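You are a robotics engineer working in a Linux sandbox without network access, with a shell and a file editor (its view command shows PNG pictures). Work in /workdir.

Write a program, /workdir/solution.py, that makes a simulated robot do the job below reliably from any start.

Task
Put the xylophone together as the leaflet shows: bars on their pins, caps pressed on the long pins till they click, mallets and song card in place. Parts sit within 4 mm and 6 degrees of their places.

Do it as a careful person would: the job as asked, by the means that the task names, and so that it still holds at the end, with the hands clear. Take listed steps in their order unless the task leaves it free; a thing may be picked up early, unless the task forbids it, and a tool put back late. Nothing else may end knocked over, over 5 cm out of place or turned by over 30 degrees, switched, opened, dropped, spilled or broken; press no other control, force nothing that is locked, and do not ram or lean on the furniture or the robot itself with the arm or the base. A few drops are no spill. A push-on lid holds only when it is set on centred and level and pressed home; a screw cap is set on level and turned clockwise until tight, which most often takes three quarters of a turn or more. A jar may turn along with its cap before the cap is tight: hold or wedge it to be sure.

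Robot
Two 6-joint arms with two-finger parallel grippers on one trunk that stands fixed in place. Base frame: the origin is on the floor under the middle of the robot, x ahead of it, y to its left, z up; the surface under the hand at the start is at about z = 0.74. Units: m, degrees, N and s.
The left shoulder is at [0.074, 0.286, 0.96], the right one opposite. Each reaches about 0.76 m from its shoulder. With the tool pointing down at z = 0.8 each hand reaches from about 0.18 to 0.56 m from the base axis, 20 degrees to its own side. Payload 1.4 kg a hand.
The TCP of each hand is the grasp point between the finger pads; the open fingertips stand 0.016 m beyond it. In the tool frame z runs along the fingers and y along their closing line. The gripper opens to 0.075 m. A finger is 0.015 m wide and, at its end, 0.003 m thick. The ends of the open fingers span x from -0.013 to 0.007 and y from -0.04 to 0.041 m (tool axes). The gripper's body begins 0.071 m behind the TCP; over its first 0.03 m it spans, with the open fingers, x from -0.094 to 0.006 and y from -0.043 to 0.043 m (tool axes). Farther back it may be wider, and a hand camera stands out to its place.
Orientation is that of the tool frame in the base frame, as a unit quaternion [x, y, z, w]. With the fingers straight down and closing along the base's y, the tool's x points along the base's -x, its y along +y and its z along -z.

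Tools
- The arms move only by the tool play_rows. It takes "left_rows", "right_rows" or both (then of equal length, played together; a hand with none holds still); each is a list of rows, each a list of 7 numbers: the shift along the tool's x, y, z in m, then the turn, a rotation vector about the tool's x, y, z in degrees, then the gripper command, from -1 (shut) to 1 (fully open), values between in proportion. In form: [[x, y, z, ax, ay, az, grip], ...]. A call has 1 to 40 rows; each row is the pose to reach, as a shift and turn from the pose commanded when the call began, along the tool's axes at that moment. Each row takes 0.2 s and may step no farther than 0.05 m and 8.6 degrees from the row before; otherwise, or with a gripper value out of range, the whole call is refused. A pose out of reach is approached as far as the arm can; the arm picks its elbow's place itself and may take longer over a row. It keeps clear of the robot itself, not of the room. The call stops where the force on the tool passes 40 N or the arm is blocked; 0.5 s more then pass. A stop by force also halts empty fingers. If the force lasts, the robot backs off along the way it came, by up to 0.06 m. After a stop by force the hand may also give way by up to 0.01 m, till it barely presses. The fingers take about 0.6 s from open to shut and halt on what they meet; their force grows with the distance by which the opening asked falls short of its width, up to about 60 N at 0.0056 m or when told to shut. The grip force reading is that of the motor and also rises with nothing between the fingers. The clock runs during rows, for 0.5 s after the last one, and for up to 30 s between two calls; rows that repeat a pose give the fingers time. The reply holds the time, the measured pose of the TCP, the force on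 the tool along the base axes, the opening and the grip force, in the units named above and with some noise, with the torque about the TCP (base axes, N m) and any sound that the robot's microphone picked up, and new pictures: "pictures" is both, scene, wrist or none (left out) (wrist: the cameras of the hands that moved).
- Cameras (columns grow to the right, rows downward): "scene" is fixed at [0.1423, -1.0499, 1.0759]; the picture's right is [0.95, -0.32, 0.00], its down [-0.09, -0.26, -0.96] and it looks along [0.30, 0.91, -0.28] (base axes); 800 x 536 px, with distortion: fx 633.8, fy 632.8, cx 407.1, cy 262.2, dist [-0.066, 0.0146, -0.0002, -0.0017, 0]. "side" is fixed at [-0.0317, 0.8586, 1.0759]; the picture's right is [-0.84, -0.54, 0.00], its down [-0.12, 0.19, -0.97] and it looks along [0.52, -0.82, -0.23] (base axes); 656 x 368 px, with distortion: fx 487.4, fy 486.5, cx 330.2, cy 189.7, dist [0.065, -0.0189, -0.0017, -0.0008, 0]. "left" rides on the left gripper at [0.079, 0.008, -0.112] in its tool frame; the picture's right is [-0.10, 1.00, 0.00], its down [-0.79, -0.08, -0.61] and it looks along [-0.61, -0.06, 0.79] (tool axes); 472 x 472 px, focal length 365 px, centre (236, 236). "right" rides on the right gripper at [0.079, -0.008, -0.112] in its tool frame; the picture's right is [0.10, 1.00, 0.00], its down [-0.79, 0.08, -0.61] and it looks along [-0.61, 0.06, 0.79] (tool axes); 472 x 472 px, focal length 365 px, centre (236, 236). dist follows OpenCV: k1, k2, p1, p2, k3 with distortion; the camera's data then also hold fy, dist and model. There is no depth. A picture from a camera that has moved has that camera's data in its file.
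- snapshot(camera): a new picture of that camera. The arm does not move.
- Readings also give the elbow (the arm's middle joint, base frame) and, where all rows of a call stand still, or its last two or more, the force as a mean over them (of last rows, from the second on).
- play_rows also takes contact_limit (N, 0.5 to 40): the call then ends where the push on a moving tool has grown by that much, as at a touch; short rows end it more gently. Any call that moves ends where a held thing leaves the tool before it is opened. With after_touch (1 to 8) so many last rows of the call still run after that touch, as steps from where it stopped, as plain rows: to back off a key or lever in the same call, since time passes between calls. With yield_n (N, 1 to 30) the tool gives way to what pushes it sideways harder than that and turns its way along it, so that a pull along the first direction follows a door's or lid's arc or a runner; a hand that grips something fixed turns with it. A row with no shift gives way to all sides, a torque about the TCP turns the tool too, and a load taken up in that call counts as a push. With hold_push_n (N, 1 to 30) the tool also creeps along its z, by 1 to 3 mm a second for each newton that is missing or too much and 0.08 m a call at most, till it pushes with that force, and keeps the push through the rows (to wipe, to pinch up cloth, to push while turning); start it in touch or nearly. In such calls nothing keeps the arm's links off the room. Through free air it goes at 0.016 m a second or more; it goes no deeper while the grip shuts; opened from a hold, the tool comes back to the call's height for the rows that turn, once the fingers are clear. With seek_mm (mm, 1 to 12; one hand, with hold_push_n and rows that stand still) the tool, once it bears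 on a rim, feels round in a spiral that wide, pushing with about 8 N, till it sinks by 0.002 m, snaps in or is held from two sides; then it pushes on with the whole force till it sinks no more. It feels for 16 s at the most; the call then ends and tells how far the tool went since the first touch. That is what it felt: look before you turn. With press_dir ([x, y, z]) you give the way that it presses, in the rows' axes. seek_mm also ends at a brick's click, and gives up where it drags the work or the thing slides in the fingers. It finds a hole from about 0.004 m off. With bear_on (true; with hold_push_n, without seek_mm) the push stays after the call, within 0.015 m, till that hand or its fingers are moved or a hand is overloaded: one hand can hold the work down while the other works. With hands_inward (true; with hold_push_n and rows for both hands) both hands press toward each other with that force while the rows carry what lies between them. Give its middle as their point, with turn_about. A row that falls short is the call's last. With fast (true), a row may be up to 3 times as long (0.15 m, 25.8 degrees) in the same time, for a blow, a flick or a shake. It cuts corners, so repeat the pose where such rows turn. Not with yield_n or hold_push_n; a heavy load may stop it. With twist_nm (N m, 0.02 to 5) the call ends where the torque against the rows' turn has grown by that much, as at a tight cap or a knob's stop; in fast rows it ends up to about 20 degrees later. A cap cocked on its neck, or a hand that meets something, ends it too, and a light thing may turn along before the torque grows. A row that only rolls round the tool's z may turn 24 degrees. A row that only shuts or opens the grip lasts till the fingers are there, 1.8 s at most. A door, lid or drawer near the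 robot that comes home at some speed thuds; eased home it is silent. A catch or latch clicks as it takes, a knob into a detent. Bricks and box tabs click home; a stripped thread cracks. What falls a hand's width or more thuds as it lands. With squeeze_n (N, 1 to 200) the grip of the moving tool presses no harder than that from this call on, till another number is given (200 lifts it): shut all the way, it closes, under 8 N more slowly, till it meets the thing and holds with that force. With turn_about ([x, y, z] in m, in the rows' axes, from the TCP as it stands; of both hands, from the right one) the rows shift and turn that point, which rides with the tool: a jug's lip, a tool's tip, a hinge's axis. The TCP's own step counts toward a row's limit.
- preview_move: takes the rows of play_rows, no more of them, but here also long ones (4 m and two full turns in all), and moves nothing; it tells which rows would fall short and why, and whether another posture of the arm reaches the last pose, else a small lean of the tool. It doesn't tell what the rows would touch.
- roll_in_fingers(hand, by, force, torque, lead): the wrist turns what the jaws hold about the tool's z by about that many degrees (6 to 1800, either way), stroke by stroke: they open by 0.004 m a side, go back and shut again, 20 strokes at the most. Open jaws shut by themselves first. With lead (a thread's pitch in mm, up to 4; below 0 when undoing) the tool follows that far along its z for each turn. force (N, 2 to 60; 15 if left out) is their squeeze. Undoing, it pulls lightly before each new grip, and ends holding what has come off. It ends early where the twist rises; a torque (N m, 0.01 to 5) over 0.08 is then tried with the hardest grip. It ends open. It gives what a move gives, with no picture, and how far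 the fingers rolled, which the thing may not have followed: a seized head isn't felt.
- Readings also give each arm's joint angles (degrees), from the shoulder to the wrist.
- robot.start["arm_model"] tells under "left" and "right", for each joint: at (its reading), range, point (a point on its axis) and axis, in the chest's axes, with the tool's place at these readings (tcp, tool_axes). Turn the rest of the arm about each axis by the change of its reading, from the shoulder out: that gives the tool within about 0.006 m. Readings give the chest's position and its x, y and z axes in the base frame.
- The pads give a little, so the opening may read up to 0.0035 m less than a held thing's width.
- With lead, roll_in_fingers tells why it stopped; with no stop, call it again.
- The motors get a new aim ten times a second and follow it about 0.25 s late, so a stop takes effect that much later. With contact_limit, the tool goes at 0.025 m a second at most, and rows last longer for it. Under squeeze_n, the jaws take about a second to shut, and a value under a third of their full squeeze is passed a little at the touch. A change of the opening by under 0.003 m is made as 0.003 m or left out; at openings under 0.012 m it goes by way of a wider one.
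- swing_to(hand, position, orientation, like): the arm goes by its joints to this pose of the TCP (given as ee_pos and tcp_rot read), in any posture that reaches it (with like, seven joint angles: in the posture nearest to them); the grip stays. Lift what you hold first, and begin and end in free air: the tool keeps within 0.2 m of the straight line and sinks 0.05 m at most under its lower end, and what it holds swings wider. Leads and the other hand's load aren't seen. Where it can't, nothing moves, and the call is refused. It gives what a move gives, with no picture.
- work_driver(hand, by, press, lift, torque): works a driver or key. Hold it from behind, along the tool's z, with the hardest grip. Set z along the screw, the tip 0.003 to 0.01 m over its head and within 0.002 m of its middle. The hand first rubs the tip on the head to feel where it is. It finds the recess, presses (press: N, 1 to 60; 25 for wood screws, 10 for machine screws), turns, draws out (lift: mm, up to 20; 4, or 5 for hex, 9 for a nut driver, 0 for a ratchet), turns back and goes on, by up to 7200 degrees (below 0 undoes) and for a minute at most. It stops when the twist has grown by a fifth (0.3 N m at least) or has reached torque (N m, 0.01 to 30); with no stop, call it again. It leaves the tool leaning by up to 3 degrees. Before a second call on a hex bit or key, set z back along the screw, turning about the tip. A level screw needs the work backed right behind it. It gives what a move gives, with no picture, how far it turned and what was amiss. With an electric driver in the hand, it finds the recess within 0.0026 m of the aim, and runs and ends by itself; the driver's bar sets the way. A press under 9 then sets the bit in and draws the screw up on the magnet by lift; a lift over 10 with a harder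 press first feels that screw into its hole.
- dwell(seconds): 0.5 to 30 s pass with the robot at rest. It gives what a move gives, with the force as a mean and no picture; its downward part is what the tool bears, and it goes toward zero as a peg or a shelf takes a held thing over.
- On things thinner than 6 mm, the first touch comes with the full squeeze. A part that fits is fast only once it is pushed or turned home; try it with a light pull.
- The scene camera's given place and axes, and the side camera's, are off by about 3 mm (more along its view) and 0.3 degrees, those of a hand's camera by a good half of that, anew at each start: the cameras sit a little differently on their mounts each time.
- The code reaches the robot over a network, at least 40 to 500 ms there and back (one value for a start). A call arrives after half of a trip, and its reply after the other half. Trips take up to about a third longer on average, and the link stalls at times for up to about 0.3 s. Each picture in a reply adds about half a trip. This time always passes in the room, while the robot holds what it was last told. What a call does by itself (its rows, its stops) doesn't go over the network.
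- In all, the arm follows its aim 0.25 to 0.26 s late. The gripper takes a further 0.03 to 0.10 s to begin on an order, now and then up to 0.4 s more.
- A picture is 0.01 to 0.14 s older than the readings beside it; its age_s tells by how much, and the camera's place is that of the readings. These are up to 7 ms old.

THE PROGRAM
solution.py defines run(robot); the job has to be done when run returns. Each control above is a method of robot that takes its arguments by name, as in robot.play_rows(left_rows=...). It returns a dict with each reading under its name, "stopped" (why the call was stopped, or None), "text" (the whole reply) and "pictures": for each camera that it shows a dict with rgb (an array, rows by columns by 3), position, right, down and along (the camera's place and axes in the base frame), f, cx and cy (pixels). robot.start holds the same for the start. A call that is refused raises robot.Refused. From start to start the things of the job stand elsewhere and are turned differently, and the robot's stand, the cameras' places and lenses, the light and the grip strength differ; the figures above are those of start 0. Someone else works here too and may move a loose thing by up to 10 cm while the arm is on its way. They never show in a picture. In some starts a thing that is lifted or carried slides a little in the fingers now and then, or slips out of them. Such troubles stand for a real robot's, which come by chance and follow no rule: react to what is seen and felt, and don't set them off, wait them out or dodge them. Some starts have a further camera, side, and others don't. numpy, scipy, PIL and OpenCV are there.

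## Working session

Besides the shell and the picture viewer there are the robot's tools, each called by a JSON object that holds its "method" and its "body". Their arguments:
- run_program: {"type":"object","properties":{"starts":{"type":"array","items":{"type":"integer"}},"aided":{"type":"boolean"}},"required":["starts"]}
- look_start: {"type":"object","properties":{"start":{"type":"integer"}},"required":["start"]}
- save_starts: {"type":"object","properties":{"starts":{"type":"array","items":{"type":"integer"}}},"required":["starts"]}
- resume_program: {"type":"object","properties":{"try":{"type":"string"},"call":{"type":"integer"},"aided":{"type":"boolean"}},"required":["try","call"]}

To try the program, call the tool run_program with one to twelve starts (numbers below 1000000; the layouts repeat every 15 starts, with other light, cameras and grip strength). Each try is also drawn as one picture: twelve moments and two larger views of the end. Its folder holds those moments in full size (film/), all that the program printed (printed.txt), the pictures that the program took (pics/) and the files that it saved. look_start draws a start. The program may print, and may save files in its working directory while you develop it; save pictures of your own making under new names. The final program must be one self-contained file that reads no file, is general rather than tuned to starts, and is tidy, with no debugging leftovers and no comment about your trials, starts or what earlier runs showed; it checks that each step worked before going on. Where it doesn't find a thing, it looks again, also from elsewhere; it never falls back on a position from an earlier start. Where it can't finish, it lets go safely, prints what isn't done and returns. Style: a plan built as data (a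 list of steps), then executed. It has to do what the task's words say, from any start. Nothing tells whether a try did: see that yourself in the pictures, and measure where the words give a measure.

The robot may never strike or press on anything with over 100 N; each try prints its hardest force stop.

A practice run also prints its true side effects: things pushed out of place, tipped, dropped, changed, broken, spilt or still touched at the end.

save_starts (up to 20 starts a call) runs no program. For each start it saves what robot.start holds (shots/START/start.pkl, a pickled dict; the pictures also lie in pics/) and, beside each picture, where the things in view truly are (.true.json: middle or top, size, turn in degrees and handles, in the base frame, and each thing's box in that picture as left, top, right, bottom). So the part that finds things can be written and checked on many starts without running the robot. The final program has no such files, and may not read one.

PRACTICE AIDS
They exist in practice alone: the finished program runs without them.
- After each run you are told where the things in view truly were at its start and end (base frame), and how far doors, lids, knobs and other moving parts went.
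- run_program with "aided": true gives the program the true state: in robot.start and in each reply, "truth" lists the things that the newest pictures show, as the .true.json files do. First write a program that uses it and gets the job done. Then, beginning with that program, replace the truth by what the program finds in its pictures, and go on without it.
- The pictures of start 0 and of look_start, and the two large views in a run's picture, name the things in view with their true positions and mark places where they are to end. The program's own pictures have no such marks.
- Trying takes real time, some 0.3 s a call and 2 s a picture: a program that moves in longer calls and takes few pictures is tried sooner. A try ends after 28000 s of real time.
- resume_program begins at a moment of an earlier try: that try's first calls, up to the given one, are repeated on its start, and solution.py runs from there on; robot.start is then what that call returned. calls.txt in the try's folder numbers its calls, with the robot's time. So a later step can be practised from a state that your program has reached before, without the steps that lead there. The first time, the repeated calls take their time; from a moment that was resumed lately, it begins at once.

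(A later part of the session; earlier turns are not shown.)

```bash
cd /workdir/dev; cat f_plan.py
```

```text
# ----------------------------------------------------------------------------- planning grasps and paths

WIDTH = {"bar": BAR_WIDTH, "cap": 2 * CAP_RADIUS, "mallet": 2 * HANDLE_RADIUS, "card": 2 * CARD_HALF[1], "frame": 0.016}
TURNS = {kind: np.array([pose(rz(a)) for a in range(0, 360, step)])
         for kind, step in (("bar", 180), ("cap", 15), ("mallet", 360), ("card", 180), ("frame", 360))}
# How far the table reaches to the right and to the left at least.
TABLE_SPAN = (-0.4, 0.63)
SIDE_GAPS = (0.012, 0.008, 0.0045, 0.003)
PARK = {hand: pose(tool_rot(30 * s, 0), (0.27, 0.45 * s, 0.98)) for hand, s in SIDE.items()}
TRUNK = Thing("trunk", "fixture", [Box((0, 0, 0.826), (0.18, 0.45, 0.045)), Box((0, 0, 1.2), (0.07, 0.07, 0.4))]
              + [Box(p - 0.03 * UP, (0.06, 0.06, 0.09)) for p in PAN_AXIS.values()])
TRUNK.T = np.eye(4)


@lru_cache(maxsize=32)
def hand_spheres(opening):
    """Spheres, as centre and radius in the tool frame, that stand for the fingers, the gripper and the wrist."""
    rows = [(0.088, 0, -0.122, 0.021), (0.055, 0, -0.115, 0.018), (0.025, 0, -0.11, 0.018)]
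    rows += [(-0.044, 0, z, 0.045) for z in (-0.12, -0.16, -0.2, -0.24)]
    rows += [(x, y, -0.08, 0.018) for x in np.linspace(-0.078, -0.01, 4) for y in (-0.03, 0, 0.03)]
    for z in (0.016, 0.011, 0.005, -0.002, -0.01, -0.02, -0.03, -0.041, -0.052):
        back = np.interp(z, (-0.052, -0.03, 0.016), (-0.094, -0.05, -0.006))
        thick = np.interp(z, (-0.06, -0.008, 0.016), (0.029, 0.008, 0.003))
        rows += [(x, s * (opening / 2 + y), z, 0) for x in np.linspace(back, 0.006, 3 + (z < 0) + (z < -0.025))
                 for y in (0, thick) for s in (-1, 1)]
    return np.array(rows, float)


def thing_spheres(thing, T=np.eye(4)):
    """Points all over a thing, as spheres without radius; of the frame, over its board."""
    points = [apply(box.T, np.stack(np.meshgrid(*[np.linspace(-h, h, int(h / 0.005) + 2) for h in box.half]), -1).reshape(-1, 3))
              for box in thing.boxes[:1 if thing.kind == "frame" else None]]
    return np.pad(apply(T, np.concatenate(points)), ((0, 0), (0, 1)))


def gaps(spheres, poses, things, limit=0.025):
    """The distance, up to the limit, from the spheres in each pose to each thing and, last, to the table."""
    P = np.einsum("nij,mj->nmi", poses[:, :3, :3], spheres[:, :3]) + poses[:, None, :3, 3]
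    result = np.full((len(poses), len(things) + 1), limit)
    result[:, -1] = np.minimum((P[..., 2] - spheres[:, 3]).min(1) - TABLE, limit)
    low, high = (P - spheres[:, 3:]).min(1), (P + spheres[:, 3:]).max(1)
    for k, thing in enumerate(things):
        corners = apply(thing.T, np.concatenate([box.corners for box in thing.boxes]))
        least, most = corners.min(0) - limit, corners.max(0) + limit
        rows = np.flatnonzero(((high > least) & (low < most)).all(1))
        n, m = np.nonzero(((P[rows] + spheres[:, 3:] > least) & (P[rows] - spheres[:, 3:] < most)).all(-1))
        if len(n):
            local = apply(inv(thing.T), P[rows[n], m])
            np.minimum.at(result[:, k], rows[n], np.min([box.distance(local) for box in thing.boxes], 0) - spheres[m, 3])
    return result


def lifted(poses, heights):
    """The poses at each of these heights above themselves."""
    return np.concatenate([poses + np.outer((0, 0, h, 0), (0, 0, 0, 1)) for h in heights])


def fingertip_pose(point, heading, tilt):
    """The tool pose whose lowest fingertip edge is as high as the point, with the middle of the pads over it."""
    R = tool_rot(heading, tilt)
    middle = R @ (0.006 * tilt / 45, 0, 0.016)
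    lowest = min((R @ (x, 0, 0.016))[2] for x in (-0.006, 0.006))
    return pose(R, np.array(point) - (middle[0], middle[1], lowest))


def lowest_tip(R):
    """The lowest point of the shut fingertips, in the tool frame."""
    corners = np.array([(x, y, 0.016) for x in (-0.006, 0.006) for y in (-0.003, 0.003)])
    return corners[corners @ R[2] < (corners @ R[2]).min() + 0.0005].mean(0)


class Grasps:
    """The ways to hold a thing: tool poses in its axes, how awkward each is, and which suit fine work."""

    def __init__(self, thing):
        if thing.kind == "bar":
            spots = [((x * thing.boxes[0].half[0], 0, 0.0015), 0, 2 * x * x) for x in (0, -0.3, 0.3, -0.6, 0.6, -0.88, 0.88)]
        elif thing.kind == "cap":
            spots = [((0, 0, 0.0025), 0, 0)]
        elif thing.kind == "mallet":
            spots = [((x, 0, -0.004), heading, 200 * (x + 0.065) ** 2) for heading in (0, 180)
                     for x in (-0.033, -0.05, -0.065, -0.08, -0.1, -0.13)]
        elif thing.kind == "card":
            spots = [((x, 0, 0.048), 0, 400 * x * x) for x in (0, -0.02, 0.02, -0.038, 0.038)]
        else:
            spots = [(apply(rail.T, (u, 0, -0.003)), yaw_of(rail.T) + heading, 0) for rail in thing.boxes[1:3]
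                     for u in np.linspace(-0.12, 0.12, 7) for heading in (0, 180)]
            spots += [((u, CRADLES_V, 0.017), heading, 0) for u in CRADLES_U for heading in (-90, 90)]
            spots += [(SLOT + (u, 0, 0.003), heading, 1) for u in (-0.025, 0.025) for heading in (0, 180)]
        rows = [(fingertip_pose(point, heading, tilt), cost + ((tilt - 8) / 25) ** 2, tilt)
                for point, heading, cost in spots for tilt in (-20, -10, 0, 10, 20, 30, 38, 45, 51)]
        self.poses, self.cost, tilt = map(np.array, zip(*rows))
        self.fine_cost = np.where((tilt <= 30) & (self.cost < 2) | (thing.kind == "card"), self.cost, np.inf)


class Move:
    """One carry: the arm takes the thing, turned by turn, with the tool at grasp, and brings it to the goal."""

    def __init__(self, arm, thing, grasp, turn, goal, opening, cost):
        self.arm, self.thing, self.grasp, self.turn, self.goal = arm, thing, grasp, turn, goal
        self.opening, self.cost = opening, cost
        self.poses, self.path = np.array([thing.T @ turn, goal]) @ grasp, goal[None]


class Stroke:
    """The shut fingertips draw a thing over the table: the tool goes through poses, and the thing along its path."""

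    def __init__(self, arm, thing, poses, path, hooked):
        self.arm, self.thing, self.poses, self.path, self.hooked = arm, thing, poses, path, hooked
        self.opening = 0.0


def ways_to_draw(thing, inward):
    """Paths on which a thing can be drawn nearer, each with the tracks that a fingertip may take, and whether it hooks.

    Hooked from behind one end, a mallet swings round its other end, and a bar partly so.
    Pressed on a hole or a rim, a thing slides along.
    """
    T, box, swing, ways = thing.T, thing.boxes[-1], 1.0 if thing.kind == "mallet" else 0.55, []
    ends = [apply(T @ box.T, (s * (box.half[0] - 0.015), 0, 0)) for s in (-1, 1)]
    for end, pivot in (ends, ends[::-1]) if thing.kind != "cap" else ():
        across = unit(np.cross(UP, end - pivot))
        sense = np.sign(across @ inward)
        tips = [(end - sense * across * (box.half[1] + d)) * (1, 1, 0) + TABLE * UP for d in (0.012, 0.018, 0.026)]
        for angles in (sense * np.arange(0, last + 1, 10) for last in (30, 40, 50, 60, 70)):
            path = [pose(rz(swing * a), pivot + rz(a) @ (end - pivot)) @ shifted(T, -end) for a in angles]
            ways.append((path, [[pivot + rz(a) @ (tip - pivot) for a in angles] for tip in tips], True))
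    for way in [rz(a) @ inward for a in range(-105, 106, 15)] if thing.kind != "mallet" else ():
        tips = ([apply(T, CAP_HEIGHT * UP) - 0.009 * inward] * int(way @ inward > 0.45) if thing.kind == "cap"
                else [apply(T, (x * box.half[0], 0, BAR_HEIGHT)) - 0.001 * way for x in (-0.56, 0.56)])
        for steps in (np.outer(np.arange(0, last, 0.01), way) for last in (0.035, 0.055, 0.085, 0.125)):
            ways += [([shifted(T, step) for step in steps], [tip + steps for tip in tips], False)] * bool(tips)
    return [(np.array(path), np.array(tracks), hooked) for path, tracks, hooked in ways]


class Planner:
    """home is where the frame is to go, if it has yet to.

    reserved marks table cells to keep free, blocked those where something unseen was met.
    shunned lists the moves that have failed, so that another try goes about it in another way.
    """

    def __init__(self, scene, arms):
        self.scene, self.arms, self.home = scene, arms, None
        self.grasps = {thing: Grasps(thing) for thing in scene.things if thing.kind in WIDTH}
        self.reserved, self.blocked, self.shunned = np.zeros(GRID_SHAPE, bool), np.zeros(GRID_SHAPE, bool), []

    def obstacles(self, *left_out):
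        return self.scene.known(*left_out) + [TRUNK]

    def goal_of(self, thing, place=None):
        return (self.scene.frame.T if self.home is None else self.home) @ seat_of(thing, place)

    def strain(self, arm, poses):
        """How awkward these tool poses are for an arm; infinite where it cannot take them."""
        q = inverse(arm.hand, inv(arm.foot()) @ poses) - arm.bend(np.array([0, 50, 65, 45, 90, 0.0]), 0.0)
        room, elbow = margin(q), np.nan_to_num(q[..., 2])
        cost = ramp(room, 20, 5) + 3 * ramp(elbow, 65, 30) ** 2 + 3 * ramp(elbow, 42, 30)
        cost += ((np.nan_to_num(q[..., 4]) - 90) / 60) ** 2
        cost += 2 * ramp(poses[..., 0, 3], 0.28, 0.2) * (poses[..., 2, 3] < 0.85)
        for T in (T for move in self.shunned if move.arm is arm for T in move.poses[[0, -1]]):
            cost += 0.6 * (norm((poses - T)[..., :3, 3]) < 0.012) * (norm((poses - T)[..., :3, :3]).max(-1) < 0.15)
        return np.where((room > 5) & (elbow > 30) & (poses[..., 1, 3] * SIDE[arm.hand] > -0.25), cost, np.inf)

    def reach(self, arm, thing, T):
        """The strain of each grasp on a thing at T, or at a stack of poses, for each of its like turns."""
        return self.strain(arm, (T[..., None, :, :] @ TURNS[thing.kind])[..., None, :, :] @ self.grasps[thing].poses)

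    def room(self, thing, poses, others):
        """For tool poses at a thing: the best opening, and the gaps that it leaves to each obstacle.

        The fingertips may touch the table, or what a mallet lies on.
        """
        found, heights = [], (0.0035 * (thing.kind == "mallet"), 0.012, 0.03)
        for side in SIDE_GAPS:
            near = gaps(hand_spheres(WIDTH[thing.kind] + 2 * side), lifted(poses, heights), others, side)
            near = near.reshape(3, len(poses), -1).min(0)
            near[:, -1] = np.where(near[:, -1] > -0.001, side, near[:, -1])
            found.append(near)
        best = np.argmax(np.min(found, -1) - 1e-6 * np.arange(len(found))[:, None], 0)
        return WIDTH[thing.kind] + 2 * np.array(SIDE_GAPS)[best], np.array(found)[best, np.arange(len(poses))]

    def can_press(self, arm, T):
        """Whether the aim that presses hard at this tool pose stays off the trunk, as the arm demands."""
        aim = arm.aim_for(arm.angles(T), force=(0, 0, -28))
        return gaps(hand_spheres(WIDTH["cap"]), forward(arm.hand, aim)[None], [TRUNK])[0, 0] > -0.008

    def options(self, arm, thing, T, others):
        """For each grasp on a thing at T: its cost with the best turn, that turn, and the opening."""
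        cost = self.reach(arm, thing, T)
        openings, ok = np.zeros(cost.shape), np.isfinite(cost)
        if ok.any():
            poses = (T @ TURNS[thing.kind])[:, None] @ self.grasps[thing].poses
            openings[ok], near = self.room(thing, poses[ok], others)
            camera = poses[ok][:, 2] @ (0.088, 0, -0.122, 1) - TABLE
            fits = (near > [0.0005 if t.loose else 0.002 for t in others] + [0.002]).all(1) & (camera > 0.027)
            cost[ok] += np.where(fits, 5 * ramp(near.min(1), 0.009, 0) ** 2, np.inf)
            if thing.kind == "cap" and T[2, 3] > TABLE + FELT_TOP and T[0, 3] < 0.34:
                cost[ok] += [0 if self.can_press(arm, tool) else np.inf for tool in poses[ok]]
        best = cost.argmin(0)
        return cost.min(0), TURNS[thing.kind][best], openings[best, np.arange(len(best))]

    def lying_on(self, thing):
        def height(t):
            return (t.T @ t.boxes[-1].T)[2, 3]

        loose = [t for t in self.scene.known(thing) if t.loose and not t.lost and height(t) > height(thing)]
        near = gaps(thing_spheres(thing), lifted(thing.T[None], np.arange(0.006, 0.03, 0.003)), loose, 0.001).min(0)
        return [t for t, gap in zip(loose, near) if gap < -0.0025]

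    def carry(self, thing, goal, costs=None, others=None, start=None):
        """The best single carry to the goal, or None. Without other costs for the grasps, it is one for fine work."""
        costs, start = self.grasps[thing].fine_cost if costs is None else costs, thing.T if start is None else start
        others, moves = others or self.obstacles(thing), []
        for arm in self.arms:
            if np.isfinite(self.reach(arm, thing, start).min(0) + self.reach(arm, thing, goal).min(0) + costs).any():
                (take, turn, opening), (put, end, _) = (self.options(arm, thing, T, others) for T in (start, goal))
                k = np.argmin(take + put + costs)
                moves.append(Move(arm, thing, self.grasps[thing].poses[k], turn[k], goal @ end[k], opening[k],
                                  take[k] + put[k] + costs[k]))
        return min((move for move in moves if np.isfinite(move.cost)), key=lambda move: move.cost, default=None)

    def free_spots(self, thing, others):
        """Poses in which the thing could lie on the table, and what the lack of room costs at each."""
        free = ~(self.scene.taken(others) | self.reserved | self.blocked)
        room = cv2.distanceTransform(np.uint8(free), cv2.DIST_L2, 5) * CELL
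        lying = pose(ry(-2), (0.066, 0, BALL_RADIUS)) if thing.kind == "mallet" else np.eye(4)
        yaws = {"bar": range(0, 180, 30), "mallet": range(0, 360, 30)}.get(thing.kind, (0,))
        spots = np.array([flat(x, y, yaw) @ lying for x in np.arange(0.24, 0.6, 0.025)
                          for y in np.arange(*TABLE_SPAN, 0.025) for yaw in yaws])
        points = np.einsum("nij,mj->nmi", spots[:, :2, :3], thing_spheres(thing)[:, :3]) + spots[:, None, :2, 3]
        cells = np.clip(np.round((points - GRID_ORIGIN) / CELL).astype(int), 0, np.array(GRID_SHAPE[::-1]) - 1)
        room = room[cells[..., 1], cells[..., 0]].min(1)
        ok = (room > 0.012) & (points[..., 1].min(1) > -0.43) & (points[..., 0].min(1) > 0.19)
        return spots[ok], 3 * ramp(room[ok], 0.045, 0.012) ** 2

    def relay(self, thing, goal, others):
        """A carry to a free spot from which one more carry takes the thing to its goal, or None.

        For a thing that must leave its place, or is hard to take there, any spot that is easy to reach will do.
        """
        grasps, (spots, cramp) = self.grasps[thing], self.free_spots(thing, others)
        here, first, second, ease = [], [], [], []
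        for arm in self.arms:
            there = self.reach(arm, thing, spots).min(1)
            here.append(grasps.cost + self.options(arm, thing, thing.T, others)[0])
            first.append((there + here[-1]).min(1))
            second.append((there + grasps.fine_cost + self.options(arm, thing, goal, others)[0]).min(1))
            ease.append((there + grasps.cost).min(1))
        cost = np.min(first, 0) + cramp + 2 * norm(spots[:, :2, 3] - thing.T[:2, 3])
        must = (footprint(thing) & self.reserved).any() or np.min(here) > 2
        for onward, costs in ((True, cost + np.min(second, 0)), (False, cost + np.min(ease, 0)))[:1 + must]:
            ranks = np.unique(np.geomspace(1, np.isfinite(costs).sum() + 1, 80).astype(int))[:-1] - 1
            for k in np.argsort(costs)[ranks]:
                if not onward or self.carry(thing, goal, None, others, spots[k]):
                    move = self.carry(thing, spots[k], grasps.cost, others)
                    if move:
                        return move
        return None

    def direct(self, thing, goal):
        """The carry that takes a thing to its goal, or None; also None if a stop on the way makes it much easier."""
        move = None if self.lying_on(thing) else self.carry(thing, goal)
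        first = move and move.cost > 5 and thing.loose and self.relay(thing, goal, self.obstacles(thing))
        second = first and self.carry(thing, goal, start=first.goal)
        return None if second and max(first.cost, second.cost) < move.cost - 2 else move

    def leeway(self, arm, goals):
        """For each of these poses of the thing in the hand, the hand's gap to other things; -1 if it cannot get there."""
        poses = goals @ inv(arm.hold)
        near = self.room(arm.held, poses, self.obstacles(arm.held))[1][:, :-1].min(1)
        return np.where(np.isfinite(self.strain(arm, poses)), near, -1)

    def set_down(self, arm):
        """A free spot for the thing in the hand, however it is held."""
        thing = arm.held
        spots, cramp = self.free_spots(thing, self.obstacles(thing))
        spots, cramp = (spots[:, None] @ TURNS[thing.kind]).reshape(-1, 4, 4), np.repeat(cramp, len(TURNS[thing.kind]))
        poses = spots @ inv(arm.hold)
        best = spots[np.argsort(self.strain(arm, poses) + cramp + 5 * norm((poses - arm.T)[:, :2, 3]))[:200]]
        return best[np.argmax(np.minimum(self.leeway(arm, best), 0.008))]

    def hardness(self, thing, T, others):
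        """How hard it is to take a thing at T; where that cannot be done, it grows with the way still to go."""
        cost = min((self.options(arm, thing, T, others)[0] + self.grasps[thing].cost).min() for arm in self.arms)
        ways = (np.array(list(PAN_AXIS.values()))[:, None] - apply(T, thing.boxes[-1].corners)).reshape(-1, 3) * (1, 1, 0)
        way = ways[np.argmin(norm(ways))]
        ahead = np.array([shifted(T, d * unit(way)) for d in (0.025, 0.05, 0.075)])
        barred = gaps(thing_spheres(thing), ahead, [t for t in others if not t.loose])[:, :-1].min(1) < 0.008
        return min(cost, 100 * norm(way) + 4 * barred.sum())

    def rake(self, thing, others, crowded=False):
        """A stroke that makes a thing easier to take and keeps clear of the others, or None.

        Loose things count as a hindrance to taking it only where it is crowded.
        """
        arm = min(self.arms, key=lambda arm: norm(PAN_AXIS[arm.hand] - thing.T[:3, 3]))
        inward = unit((PAN_AXIS[arm.hand] - thing.T[:3, 3]) * (1, 1, 0))
        fixed, body, hand = [t for t in others if crowded or not t.loose], thing_spheres(thing), hand_spheres(0)
        now, ways = self.hardness(thing, thing.T, fixed), []
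        span = [*TABLE_SPAN, *(t.T[1, 3] for t in self.scene.known())]
        for path, tracks, hooked in ways_to_draw(thing, inward) if now > 20 else ():
            near = gaps(body, path, others, 0.015)[:, :-1]
            if (near >= np.minimum(near[0] - 0.001, 0.008)).all() and min(span) <= path[-1, 1, 3] <= max(span):
                then = self.hardness(thing, path[-1], fixed)
                cost = then + 0.15 * len(path) + 100 * (0.015 - near[-1].min()) + 3 * hooked
                ways += [(cost, path, tracks, hooked)] * int(then < now - 2)
        bearing = np.degrees(np.arctan2(-inward[1], -inward[0]))
        tilts = (58, 62, 65) if thing.kind == "cap" else (20, 32, 43, 50, 58, 65)
        least = [-0.007 if crowded and t is self.scene.leaflet else 0.006 for t in others]
        for _, path, tracks, hooked in sorted(ways, key=lambda way: way[0]):
            shapes = [(tool_rot(bearing + turn, tilt) @ rz(s * roll), abs(turn) / 50 + tilt / 30 + roll / 60)
                      for turn in (0, -25, 25) for tilt in tilts for s in (-1, 1)
                      for roll in ((90,) if thing.kind == "cap" else (0, 40, 70) if hooked else (40, 70))]
            poses = np.array([[pose(R, point - R @ lowest_tip(R)) for point in track] for track in tracks for R, _ in shapes])
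            cost = self.strain(arm, poses).max(1) + np.tile([cost for _, cost in shapes], len(tracks))
            for k in np.argsort(cost)[:np.isfinite(cost).sum()]:
                if ((gaps(hand, poses[k], others)[:, :-1] > least).all() and gaps(hand[hand[:, 2] < -0.04], poses[k], []).min() > 0.007
                        and (not hooked or gaps(hand, poses[k, :1], [thing])[0, 0] > 0.003)):
                    return Stroke(arm, thing, poses[k], path, hooked)
        return None

    def advance(self, thing, goal, waiting=()):
        """The next move toward having a thing where one carry takes it to its goal. What is in the way goes first."""
        others = self.obstacles(thing)
        loose = [t for t in others if t.loose and t not in waiting]
        fixed = [t for t in others if t not in loose]
        needed, in_the_way = footprint(thing, 0.04), self.lying_on(thing)
        if not in_the_way:
            move = thing.loose and (self.relay(thing, goal, others) or self.rake(thing, others))
            if move:
                return move
            move = self.carry(thing, goal, None, fixed) or thing.loose and (self.relay(thing, goal, fixed) or self.rake(thing, fixed))
            if not move:
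                return None
            near = np.r_[gaps(hand_spheres(move.opening), move.poses, loose), gaps(thing_spheres(thing), move.path, loose)]
            in_the_way = [loose[k] for k in np.argsort(near.min(0)[:-1]) if near[:, k].min() < 0.015]
            needed |= np.any([footprint(thing, 0.02, T) for T in move.path]
                             + [norm(CELLS - apply(T, (0.04, 0, -0.06))[:2]) < 0.08 for T in move.poses], 0)
        before, self.reserved = self.reserved, self.reserved | needed
        moves = (self.advance(t, self.goal_of(t), (*waiting, thing)) for t in in_the_way if t not in waiting)
        move = next(filter(None, moves), None)
        self.reserved = before
        return move

    def loosen(self, thing, goal):
        """The last resort for a thing that others hem in: it is taken from under them, or they are drawn apart."""
        loose = [t for t in self.scene.known() if t.loose]
        near = gaps(thing_spheres(thing), thing.T[None], loose)[0, :-1]
        strokes = (self.rake(loose[k], self.obstacles(loose[k]), True) for k in np.argsort(near) if near[k] < 0.02)
        return thing.loose and self.relay(thing, goal, self.obstacles(thing)) or next(filter(None, strokes), None)

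    def next_move(self, wishes):
        """A move toward one of these wishes, each a thing and its goal, or None."""
        moves = (plan(thing, goal) for plan in (self.advance, self.loosen) for thing, goal in wishes)
        return next(filter(None, moves), None)

    def tow(self, goal):
        """A carry that slides the frame to the goal by a rail, a cradle or the slot, pulling as nearly in line as can be."""
        frame = self.scene.frame
        way, places = unit(goal[:3, 3] - frame.T[:3, 3]) @ frame.T[:3, :3], self.grasps[frame].poses[:, :3, 3]
        costs = self.grasps[frame].fine_cost + 30 * np.abs(np.cross(places, way)[:, 2]) - 5 * places @ way
        others = self.obstacles(frame)
        _, near = self.room(frame, frame.T @ self.grasps[frame].poses, others)
        return self.carry(frame, goal, np.where(near.min(1) > 0.002, costs, np.inf), [t for t in others if t.seat is None])

    def best_home(self):
        """Where the frame should stand for the arms to work on all of it, and the path there."""
        frame, card, others = self.scene.frame, self.scene.card, self.obstacles(self.scene.frame)
        poses = np.array([frame.T] + [pose(frame.T[:3, :3], (x, y, TABLE))
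                                      for x in np.arange(0.31, 0.56, 0.02) for y in np.arange(-0.16, 0.3, 0.02)])
        distance = norm(poses[:, :2, 3] - frame.T[:2, 3])
        cost = 25 * distance + 3 * (distance > 0)
        for thing in self.scene.parts:
            if thing.seat is None and thing.T is not None:
                cost += 15 * ramp((poses @ seat_of(thing))[:, 0, 3], 0.26, 0.22) * (thing.kind != "mallet")
                there = np.array([self.reach(arm, thing, poses @ seat_of(thing)).min(1) + self.grasps[thing].fine_cost
                                  for arm in self.arms])
                if thing.kind == "card":
                    here = np.array([self.options(arm, thing, thing.T, self.obstacles(thing))[0] for arm in self.arms])
                    cost += 2 * np.minimum((there + here[:, None]).min((0, 2)), 30)
                else:
                    own = np.argmin([norm(PAN_AXIS[arm.hand] - thing.T[:3, 3]) for arm in self.arms])
                    cost += np.minimum(np.minimum(there[own], there[1 - own] + 2 * (thing.kind == "bar")).min(1), 25)
        others = [t for t in others if t.seat is None]
        loose, board = np.array([t.loose for t in others]), thing_spheres(frame)[::3]

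        def hitch(T):
            fixed = [t for t in others if not t.loose and t is not card]
            return 20 * (card in others and not self.carry(card, T @ seat_of(card), None, fixed))

        best = (cost[0] + hitch(poses[0]), poses[:1])
        for k in np.argsort(cost):
            if cost[k] < best[0]:
                path = np.linspace(frame.T, poses[k], int(distance[k] / 0.025) + 2)
                near = gaps(board, path, others)[:, :-1]
                touched = (near < np.minimum(near[0] - 0.002, 0.02)).any(0)
                total = cost[k] + 2 * touched.sum() + hitch(poses[k])
                if not touched[~loose].any() and total < best[0] and self.tow(poses[k]):
                    best = (total, path)
        return best[1]

    def route(self, arm, goal):
        """The corners, in joint angles, of the lowest path to the goal that keeps well clear of all things."""
        spheres = hand_spheres(max(arm.opening, 0.0375 * (arm.grip + 1)))
        if arm.held:
            spheres = np.r_[spheres, thing_spheres(arm.held, arm.hold)]
        ends, others, routes = (arm.T, arm.tool(goal)), self.obstacles(arm.held), []
        for level, pull in ((0, 0), (0.82, 0), (0.84, 0), (0.86, 0), (0.89, 0), (0.86, 0.07), (0.89, 0.07), (0.93, 0),
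                            (0.93, 0.07), (0.93, 0.15), (0.98, 0.15), (0.95, -0.07)):
            tops = [arm.raised(T, max(level - T[2, 3], 0), 0.0) for T in ends]
            corners = [arm.q] + [arm.angles(T) for T in (tops[0], *(arm.raised(T, 0, pull) for T in tops), tops[1])] + [goal]
            if not margin(np.array(corners[1:-1])).min() > 0:
                continue
            poses = np.array([arm.tool(q) for a, b in zip(corners, corners[1:])
                              for q in np.linspace(a, b, int(2.5 * arm.rows_between(a, b)) + 2)[1:]])
            from_ends = np.min([norm((poses - T)[:, :2, 3]) + 0.1 * norm((poses - T)[:, :3, 0]) for T in ends], 0)
            spare = (gaps(spheres, poses, others).min(1) - np.minimum(0.016, from_ends)).min()
            routes.append((min(spare, 0), -len(routes), corners[1:]))
            if spare >= 0:
                break
        if not routes or max(routes)[0] < -0.012:
            raise Setback(f"the {arm.hand} arm finds no free path")
        return max(routes)[2]
```

```bash
cd /workdir; ls runs | tail -30; R=$(ls -d runs/018*92* | head -1); echo $R; awk '$1>=795 && $1<=905' $R/notes.txt | cut -c1-200 | head -90
```

```text
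014_start66
014_start67
014_start68
015_start69
015_start70
015_start71
015_start72
015_start73
015_start74
015_start75
015_start76
015_start77
015_start78
015_start79
015_start80
016_start79
017_start73
018_start81
018_start82
018_start83
018_start84
018_start85
018_start86
018_start87
018_start88
018_start89
018_start90
018_start91
018_start92
019_start84
runs/018_start92
795 held mallet 1 20/0.87c(18/19) [-0.3  0.5 -0.2 -0.1 -0.2 -0.2] 15/0.58c(15/23) [-0.1  0.4  0.5 -0.1  0.5 -0.1]
795 base 66/0.85(47/59) [ 0.1  1.4 -0.  -0.   0.1 -0.3]
797 held mallet 1 21/0.91c(19/19) [-0.4  0.5 -0.1 -0.1 -0.2 -0.3] 18/0.75c(17/20) [ 1.8  0.6 -0.9 -0.3 -0.7 -0.3]
797 base 58/0.78(38/54) [ 0.9 -0.5 -0.4 -0.  -0.  -0. ]
797 line 2.04 0.38 0.78
801 poise 4 0.46 0.03 [0.04 0.8  0.   0.03 0.   0.05] [ 0.03  0.    0.    0.13  0.   -0.09]
802 held mallet 1 19/0.83c(17/19) [-0.5  0.6  0.2 -0.1 -0.2 -0.3] 20/0.87c(18/19) [-0.8  0.6  0.9 -0.2 -0.3 -0.2]
802 base 56/0.77(35/52) [-1.5 -0.7  1.1  0.  -0.   0.3]
802 line 2.38 0.36 0.68
805 held mallet 1 19/0.83c(17/19) [-0.4  0.6  0.  -0.1 -0.2 -0.2] 18/0.75c(17/20) [ 1.2  0.6  0.2 -0.2 -0.8 -0.3]
805 base 59/0.81(39/53) [-0.  -0.1  0.1  0.  -0.   0. ]
805 line 0.75 0.21 0.67
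806 lowered [-3.1  0.6  1.3  0.6  1.1 -0.2]
807 TRY mallet 1 (0, 0) 1.5 [-3.7  1.  -1.2  0.4  0.8 -0.2]
808 TRY mallet 1 (0, 0) 3 [-3.6  1.5 -2.3  0.4  0.8 -0.2]
808 even [-3.6  1.5 -2.3  0.4  0.8 -0.2]
809 even [-2.8  1.4 -2.1  0.4  0.8 -0.1]
810 even [-1.   0.4 -1.7  0.3  0.6 -0.1]
819 base 65/0.82(34/48) [ 0.8  0.2 -0.1 -0.  -0.   0.3]
819 SEATED mallet 1 37/0.73c(37/46) [-0.2 -0.9  0.2  0.  -0.4 -0.2]
819 base 96/0.84(55/73) [ 1.3  1.3 -0.   0.   0.  -0.3]
819 SEATED mallet 1 59/0.84c(42/46) [-0.2 -0.8 -0.2  0.   0.2 -0.4]
819 base 160/0.93(60/68) [ 0.8  0.5 -0.8 -0.   0.  -0.1]
819 SEATED mallet 1 73/0.88c(54/59) [-1.3 -0.6  0.6 -0.  -0.3 -0.2]
819 OFFSET mallet 1 [-0.7 -0.7  0.1 -0.   0.1 -0.3]
819 saved lay the second mallet in its cradles 1351
819 GRASP song card left [0.5175 0.6293 0.7459] tilt 30 cost 2.1 to [0.5158 0.084  0.7538]
823 sight song card 93/0.99(9/10) [ 1.5  0.4  1.4 -0.1  0.2 -0.2]
829 shut 0.0031 [ 0.7 -3.7 -0.4  0.1  0.4  0.1]
830 held song card 54/0.89c(54/61) [-0.7 -0.3 -0.1  0.1 -0.3  0. ] 54/0.89c(54/61) [ 0.1 -0.2 -0.1  0.2 -2.1 -0.2]
833 held song card 38/0.60c(38/63) [ 0.4  0.2 -0.  -0.3  0.3 -0.3] 53/0.85c(53/62) [ 2.4 -0.1  2.2 -0.2 13.2  0.2]
833 SLID song card
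833 base 77/0.87(46/58) [-0.2  0.4 -0.5  0.1  0.1 -0. ]
835 held song card 50/0.78c(50/64) [ 2.3  0.1  0.  -0.3  1.   0.1] 56/0.90c(56/62) [ 5.1  0.1  1.1 -0.1 11.9  0.2]
835 base 84/0.82(58/77) [-0.5  0.2  0.4  0.1  0.  -0. ]
835 line 11.33 0.07 1.09
840 poise 5 3.54 0.09 [-0.    1.12  0.    0.77  0.   -0.  ] [-0.04  0.11  0.    1.2   0.   -0.04]
841 held song card 46/0.75c(46/61) [ 0.  -0.7 -0.   0.9  0.1  0.8] 43/0.66c(43/65) [ 2.7  0.1  1.4 -0.3 10.3  0.2]
841 base 88/0.84(61/76) [ 1.  -2.  -0.1  0.   0.1 -0.3]
841 line 3.47 0.88 1.41
846 poise 5 6.07 0.3 [0.07 0.87 0.   1.26 0.   0.1 ] [0.12 0.   0.   1.2  0.   0.19]
847 held song card 36/0.56c(36/64) [ 1.   0.2 -0.  -0.6  0.3  0.3] 51/0.81c(51/63) [ 3.4  0.2  1.5 -0.5 10.2  0.5]
847 SLID song card
847 base 78/0.81(71/88) [ 2.  -0.1  0.3 -0.  -0.  -0.2]
847 line 16.49 0.98 -0.12
858 poise 11 1.69 0.07 [0.02 0.57 0.   0.34 0.   0.02] [-0.03 -0.04  0.    1.01  0.    0.02]
859 held song card 47/0.77c(47/61) [-0.8 -0.5  0.1  1.2 -0.2 -0.1] 59/0.86c(59/69) [ 0.4 -0.3  0.7 -0.4 17.6  0.6]
859 base 78/0.83(51/67) [-2.6  0.9 -0.4 -0.   0.1  0.4]
859 line 15.28 0.91 1.65
864 poise 5 3.75 0.2 [0.12 1.13 0.   0.7  0.   0.16] [0.04 0.08 0.   1.2  0.   0.  ]
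865 lowered [  0.5   7.9  14.7  -0.9 -12.9   0.2]
866 TRY song card (0, 0) 1.5 [ 1.3 10.  12.4  1.4 -1.2  0.3]
866 MISS song card
870 held song card 47/0.76c(47/62) [ 1.5  0.4 -0.  -0.6  0.7 -0.1] 54/0.82(4/5) [ 3.   0.3  1.9 -0.6  4.   0.2]
870 base 72/0.86(66/78) [ 0.1  0.5  0.3 -0.  -0.  -0.3]
870 line 9.85 1.19 0.35
875 poise 5 7.74 0.19 [0.24 0.4  0.   1.4  0.   0.27] [ 0.39 -0.09  0.    1.2   0.    0.07]
876 held song card 55/0.83(5/5) [ 4.2  0.7  0.3 -0.9  1.5 -0.2] 58/0.88(5/5) [ 1.7  0.2  1.  -1.2  8.   0.4]
876 base 65/0.82(60/74) [ 0.2 -1.   0.2 -0.   0.  -0.1]
876 line 10.61 0.14 0.17
881 poise 5 6.55 0.15 [0.21 0.99 0.   1.17 0.   0.23] [ 0.28  0.04  0.    1.2   0.   -0.03]
882 held song card 46/0.72c(46/64) [ 2.1  0.4 -0.1 -0.8  0.8 -0.1] 57/0.80c(57/71) [ 4.4  0.5  1.8 -0.7  0.9 -0. ]
882 base 71/0.93(65/70) [-1.   0.5 -0.2 -0.   0.  -0.1]
882 line 6.25 0.19 1.17
887 poise 5 4.85 0.02 [0.17 1.46 0.   0.86 0.   0.18] [0.18 0.26 0.   1.05 0.   0.  ]
888 held song card 45/0.70c(45/64) [ 1.9  0.3 -0.1 -0.7  0.8 -0.1] 60/0.91c(60/66) [ 2.  -0.   2.2 -0.8  6.8  0.5]
888 base 68/0.86(63/74) [ 1.   0.5  0.2 -0.  -0.  -0.1]
888 line 4.48 0.07 1.46
893 poise 5 7.75 0.17 [0.25 0.79 0.   1.38 0.   0.28] [0.27 0.34 0.   1.2  0.   0.  ]
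894 lowered [ 1.3 12.2 15.2  4.9  6.  -0.1]
895 TRY song card (0, 0) 1.5 [ 0.4 10.   9.4  1.8  0.1  0.3]
896 TRY song card (0, 0) 3 [-1.5 10.5  5.3  1.8 -0.   0.5]
896 MISS song card
900 held song card 60/0.94c(60/64) [ 2.4  0.2  0.2 -0.5  0.8  0.1] 47/0.72c(47/65) [ 1.2  0.8  1.7 -1.1  3.5 -1. ]
900 base 80/0.86(54/67) [-0.  -1.5 -0.1  0.   0.1  0.4]
900 line 4.56 0.44 0.81
904 held song card 54/0.84c(54/64) [ 2.5  0.3  0.2 -0.1  0.9  0.1] 56/0.86c(56/65) [ 0.9  0.2  0.9 -0.1  4.7  0.2]
904 base 85/0.90(57/65) [-1.7  2.2 -0.6 -0.   0.1  0.1]
904 line 3.03 0.32 0.86
```

```bash
cd /workdir; cat tmp/x6.py; cat tmp/x4.py; cat tmp/x1.py; cat dev/a_base.py | sed -n 60,175p
```

```text
import sys; sys.path.insert(0,'/workdir/dev')
from u import *; import lib; from lib import *
run,h,a,b,st=sys.argv[1],sys.argv[2],*map(int,sys.argv[3:6]); L,N=load(run,False); T=None; k0=0
for i,(n,k,r,t) in enumerate(L[:b]):
    if n=='swing_to' and k['hand']==h: T=pose(Rot.from_quat(k['orientation']).as_matrix(),k['position'])
    elif h+'_rows' in k and T is not None:
        x=np.float64(k[h+'_rows'][-1]); T=T@step6(np.r_[x[:3],np.radians(x[3:6])])
        if i>=a:
            k0+=1; q=np.delete(r[h+'_joint angles'],2)
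            if k0%st==0 or r['text'].strip(): print(i,q.round(0),(inverse(h,T)-q).round(1),np.array(r[h+'_ft_force']).round(),r['text'].strip()[:150].replace('\n',' '))
import sys; sys.path.insert(0,'/workdir/dev')
from u import *; import lib; from lib import *
L,N=load(sys.argv[1]); S={i:p['rgb'] for i,(n,k,r,t) in enumerate(L) for c,p in r['pictures'].items() if n=='snapshot'}
sheet([label(S[int(k)][:330],k) for k in sys.argv[2:]],3)
import sys; sys.path.insert(0,'/workdir/dev')
from u import *
run,a,b=sys.argv[1],int(sys.argv[2]),int(sys.argv[3]); h=sys.argv[4]
L,N=load(run,False)
for i in range(a,b):
    n,k,r,t=L[i]
    if h+'_ee_pos' in r: print(i,n,np.array(r[h+'_ee_pos']),np.array(r[h+'_ft_force']),r[h+'_opening'],r.get('heard'),len(k.get(h+'_rows',[])))


def vector6(T):
    return np.r_[T[:3, 3], rotvec(T[:3, :3])]


def skew(v):
    return np.array([[0, -v[2], v[1]], [v[2], 0, -v[0]], [-v[1], v[0], 0]])


def adjoint(T):
    A = np.zeros((6, 6))
    A[:3, :3] = A[3:, 3:] = T[:3, :3]
    A[:3, 3:] = skew(T[:3, 3]) @ T[:3, :3]
    return A


def yaw_of(T):
    return np.degrees(np.arctan2(T[1, 0], T[0, 0]))


def levelled(T):
    return flat(*T[:2, 3], yaw_of(T))


def wrap(deg, period=360.0):
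    return (deg + period / 2) % period - period / 2


def norm(v):
    return np.linalg.norm(v, axis=-1)


def unit(v):
    return v / (np.linalg.norm(v, axis=-1, keepdims=True) + 1e-12)


def tool_rot(heading, tilt, lean=0.0):
    """Fingers down, the camera behind them; tilt leans the fingers toward the heading."""
    return rz(heading) @ ry(-tilt) @ rx(lean) @ np.diag([-1.0, 1.0, -1.0])


# ----------------------------------------------------------------------------- the arms' kinematics

SIDE = {"left": 1.0, "right": -1.0}
PAN_AXIS = {hand: np.array([0.06, 0.3 * s, 0.96]) for hand, s in SIDE.items()}
L_SHOULDER, L_UPPER, L_FORE, L_RISE, L_WRIST, L_HAND, L_OFF = 0.02, 0.264, 0.245, 0.06, 0.074, 0.1664, 0.044
LIMITS = np.array([[-148, 173], [-88, 118], [2, 175], [-88, 88], [2, 178], [-118, 118]], float)
STIFFNESS = np.array([80.0, 80.0, 80.0, 10.0, 10.0, 10.0])
TOOL_AXES = np.array([[0, 0, 1.0], [0, 1, 0], [-1, 0, 0]])
MOUNT = {"left": pose(Rot.from_quat([-0.2173, -0.2395, 0.701, 0.6357]).as_matrix(), (0.079, 0.0076, -0.1124)),
         "right": pose(Rot.from_quat([-0.2395, -0.2173, 0.6357, 0.701]).as_matrix(), (0.079, -0.0076, -0.1124))}


def chain(hand, q):
    """The tool's pose, and a point on each joint's axis with that axis."""
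    s, p = SIDE[hand], PAN_AXIS[hand]
    R = rz(-s * q[0])
    points, axes = [p], [-s * UP]
    for link, angle in (((L_SHOULDER, 0, 0), q[1]), ((0, 0, L_UPPER), q[2] - 90), ((L_FORE, 0, L_RISE), q[3])):
        p = p + R @ link
        points.append(p)
        axes.append(R[:, 1])
        R = R @ ry(angle)
    p = p + L_WRIST * R[:, 0]
    axes.append(s * R[:, 2])
    R = R @ rz(s * (q[4] - 90))
    axes.append(-s * R[:, 0])
    R = R @ rx(-s * q[5])
    return pose(R @ TOOL_AXES, p + R @ (L_HAND, 0, -L_OFF)), np.array(points + [p, p]), np.array(axes)


def forward(hand, q):
    return chain(hand, q)[0]


def inverse(hand, T):
    """Joint angles for a tool pose or a stack of them; NaN where it is out of reach."""
    s, R = SIDE[hand], T[..., :3, :3]
    w = T[..., :3, 3] - L_OFF * R[..., 0] - L_HAND * R[..., 2] - PAN_AXIS[hand]
    pan = np.arctan2(w[..., 1], w[..., 0])
    out = np.cos(pan)[..., None] * R[..., 0, :] + np.sin(pan)[..., None] * R[..., 1, :]
    across = np.cos(pan)[..., None] * R[..., 1, :] - np.sin(pan)[..., None] * R[..., 0, :]
    pitch = np.arctan2(-R[..., 2, 2], out[..., 2])
    yaw = np.arcsin(np.clip(across[..., 2], -1, 1))
    normal = np.sin(pitch)[..., None] * out + np.cos(pitch)[..., None] * R[..., 2, :]
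    roll = np.arctan2(normal[..., 1], -normal[..., 0])
    r = np.hypot(w[..., 0], w[..., 1]) - L_SHOULDER - L_WRIST * np.cos(pitch)
    h = w[..., 2] + L_WRIST * np.sin(pitch)
    fore = np.hypot(L_FORE, L_RISE)
    c = (r * r + h * h - L_UPPER ** 2 - fore ** 2) / (2 * L_UPPER * fore)
    bend = np.arccos(np.where(np.abs(c) <= 1, c, np.nan))
    shoulder = np.arctan2(r, h) - np.arctan2(fore * np.sin(bend), L_UPPER + fore * np.cos(bend))
    elbow = bend + np.arctan2(L_RISE, L_FORE)
    return np.degrees(np.stack([-s * pan, shoulder, elbow, pitch - shoulder - elbow + np.pi / 2,
                                s * yaw + np.pi / 2, -s * roll], -1))


def margin(q):
    """Degrees to the nearest joint limit."""
    return np.nan_to_num(np.minimum(q - LIMITS[:, 0], LIMITS[:, 1] - q).min(-1), nan=-999.0)


def jacobian(hand, q):
    T, points, axes = chain(hand, q)
    return np.r_[np.cross(axes, T[:3, 3] - points).T, axes.T]


def gravity_torque(hand, q):
    T, p, axes = chain(hand, q)
    masses = np.array([0, 1.5, 1.0, 0.45, 0.4, 0.7])
    centres = np.array([p[0], (p[1] + p[2]) / 2, (p[2] + p[3]) / 2, (p[3] + p[4]) / 2, p[4],
                        apply(T, (-0.035, 0, -0.1))])
    moments = np.cumsum((masses[:, None] * centres)[::-1], 0)[::-1] - np.cumsum(masses[::-1])[::-1, None] * p
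    return -9.81 * (moments[:, 1] * axes[:, 0] - moments[:, 0] * axes[:, 1])
```

```bash
cd /workdir; python3 tmp/x6.py 018_start92 left 812 860 1 | cut -c1-150; python3 tmp/x4.py 018_start92 823 830 833 835 841 847
```

```text
822 [-42.  59.  44.  62.  64. -52.] [-0.4  2.4 -3.2  0.2 -1.2 -1.2] [-8. -8. -1.] 
824 [-42.  61.  46.  58.  63. -54.] [-0.4  2.  -1.5  0.4 -0.9 -0.7] [-2. -2.  0.] 
825 [-42.  62.  49.  54.  63. -54.] [-0.1  1.9 -0.6 -0.1 -0.7 -0.1] [0. 0. 2.] 
826 [-42.  62.  49.  53.  63. -54.] [-0.1  0.  -0.7  1.7 -0.1  0. ] [4. 4. 0.] 
827 [-42.  62.  49.  53.  63. -54.] [-0.  -0.2 -0.4  0.9  0.  -0. ] [ 1.  0. -0.] 
828 [-42.  62.  50.  54.  63. -54.] [-0.   1.7 -0.5 -0.1  0.  -0. ] [-2. -2.  2.] 
829 [-42.  62.  50.  53.  63. -54.] [-0.   0.  -0.5  0.1 -0.   0. ] [5. 6. 1.] 
831 [-42.  60.  43.  63.  63. -53.] [ 0.  -1.1 -2.8  1.7  0.   0.1] [-1. -1. -3.] 
832 [ 19.  47.  67.  56.  61. -68.] [ 0.2 -1.6  0.1 -0.2 -0.9 -0.9] [ 8. -2.  0.] 
834 [ 14.  46.  76.  45.  48. -70.] [-0.6 -1.9  0.3 -0.5 -1.6 -0.9] [ 7. -1. -2.] 
836 [ 13.  46.  76.  44.  47. -70.] [ 0.3 -0.2 -0.2  1.7  0.8 -0.4] [-3.  1. -1.] 
837 [ 13.  46.  76.  44.  47. -72.] [ 0.3  1.6 -0.2  1.9  0.   0.6] [-5.  1.  3.] 
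838 [ 13.  46.  76.  44.  47. -72.] [ 0.4 -0.1 -0.1  2.1  0.  -0. ] [-2.  0. -1.] 
839 [ 13.  46.  76.  44.  47. -72.] [ 0.  -0.1 -0.1  2.4 -0.   0. ] [ 1.  0. -1.] 
840 [ 13.  46.  76.  45.  47. -72.] [-0.  -0.2 -0.1  2.5  0.   0. ] [-0.  0. -0.] 
842 [ 12.  47.  76.  44.  47. -71.] [ 0.5  1.3 -0.1  1.9 -0.   0.8] [-7.  1.  2.] 
843 [ 12.  47.  76.  44.  47. -71.] [ 0.5 -0.  -0.1  2.3 -0.1  0.1] [-1.  2. -1.] 
844 [ 12.  47.  76.  44.  47. -71.] [ 0.6 -0.1 -0.1  2.5  0.   0. ] [ 0.  2. -0.] 
845 [ 13.  47.  76.  44.  48. -71.] [ 0.4 -0.1 -0.1  2.7 -0.3  0.1] [ 0.  2. -1.] 
846 [ 13.  47.  76.  44.  48. -71.] [ 0.5 -0.1 -0.2  3.  -0.2  1.1] [2. 1. 0.] 
848 [ 14.  46.  76.  44.  48. -70.] [ 0.2  1.2 -0.1  1.5  0.   0.3] [-6.  2.  1.] 
849 [ 14.  46.  76.  45.  48. -70.] [ 0.4 -0.1 -0.2  1.5 -0.   1. ] [-3.  0.  0.] 
850 [ 14.  46.  76.  45.  48. -70.] [ 0.6 -0.1 -0.2  1.6  0.  -0. ] [-1.  0.  0.] 
851 [ 15.  46.  76.  45.  48. -70.] [ 0.4 -0.2 -0.1  1.7 -0.  -0. ] [-3.  1.  0.] 
852 [ 14.  46.  76.  45.  48. -70.] [ 0.1 -0.1 -0.1  1.8  0.   0. ] [-1.  0.  1.] 
853 [ 14.  46.  76.  46.  48. -70.] [ 0.1 -0.1 -0.1  1.2 -0.   0. ] [-2. -0. -0.] 
854 [ 15.  46.  76.  46.  48. -70.] [ 0.3 -0.1 -0.1  1.2 -0.   0. ] [2. 1. 0.] 
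855 [ 15.  46.  76.  45.  48. -70.] [ 0.3 -0.2 -0.1  1.3 -0.  -0.1] [ 2.  1. -0.] 
856 [ 15.  46.  76.  45.  48. -70.] [ 0.3 -0.2 -0.1  1.9  0.   0. ] [2. 1. 1.] 
857 [ 14.  46.  76.  45.  48. -70.] [ 0.1 -0.2 -0.1  1.9  0.   0.1] [ 2. -1. -0.] 
858 [ 14.  46.  76.  45.  48. -70.] [-0.  -0.2 -0.1  2.1  0.   0. ] [2. 0. 0.] 
```

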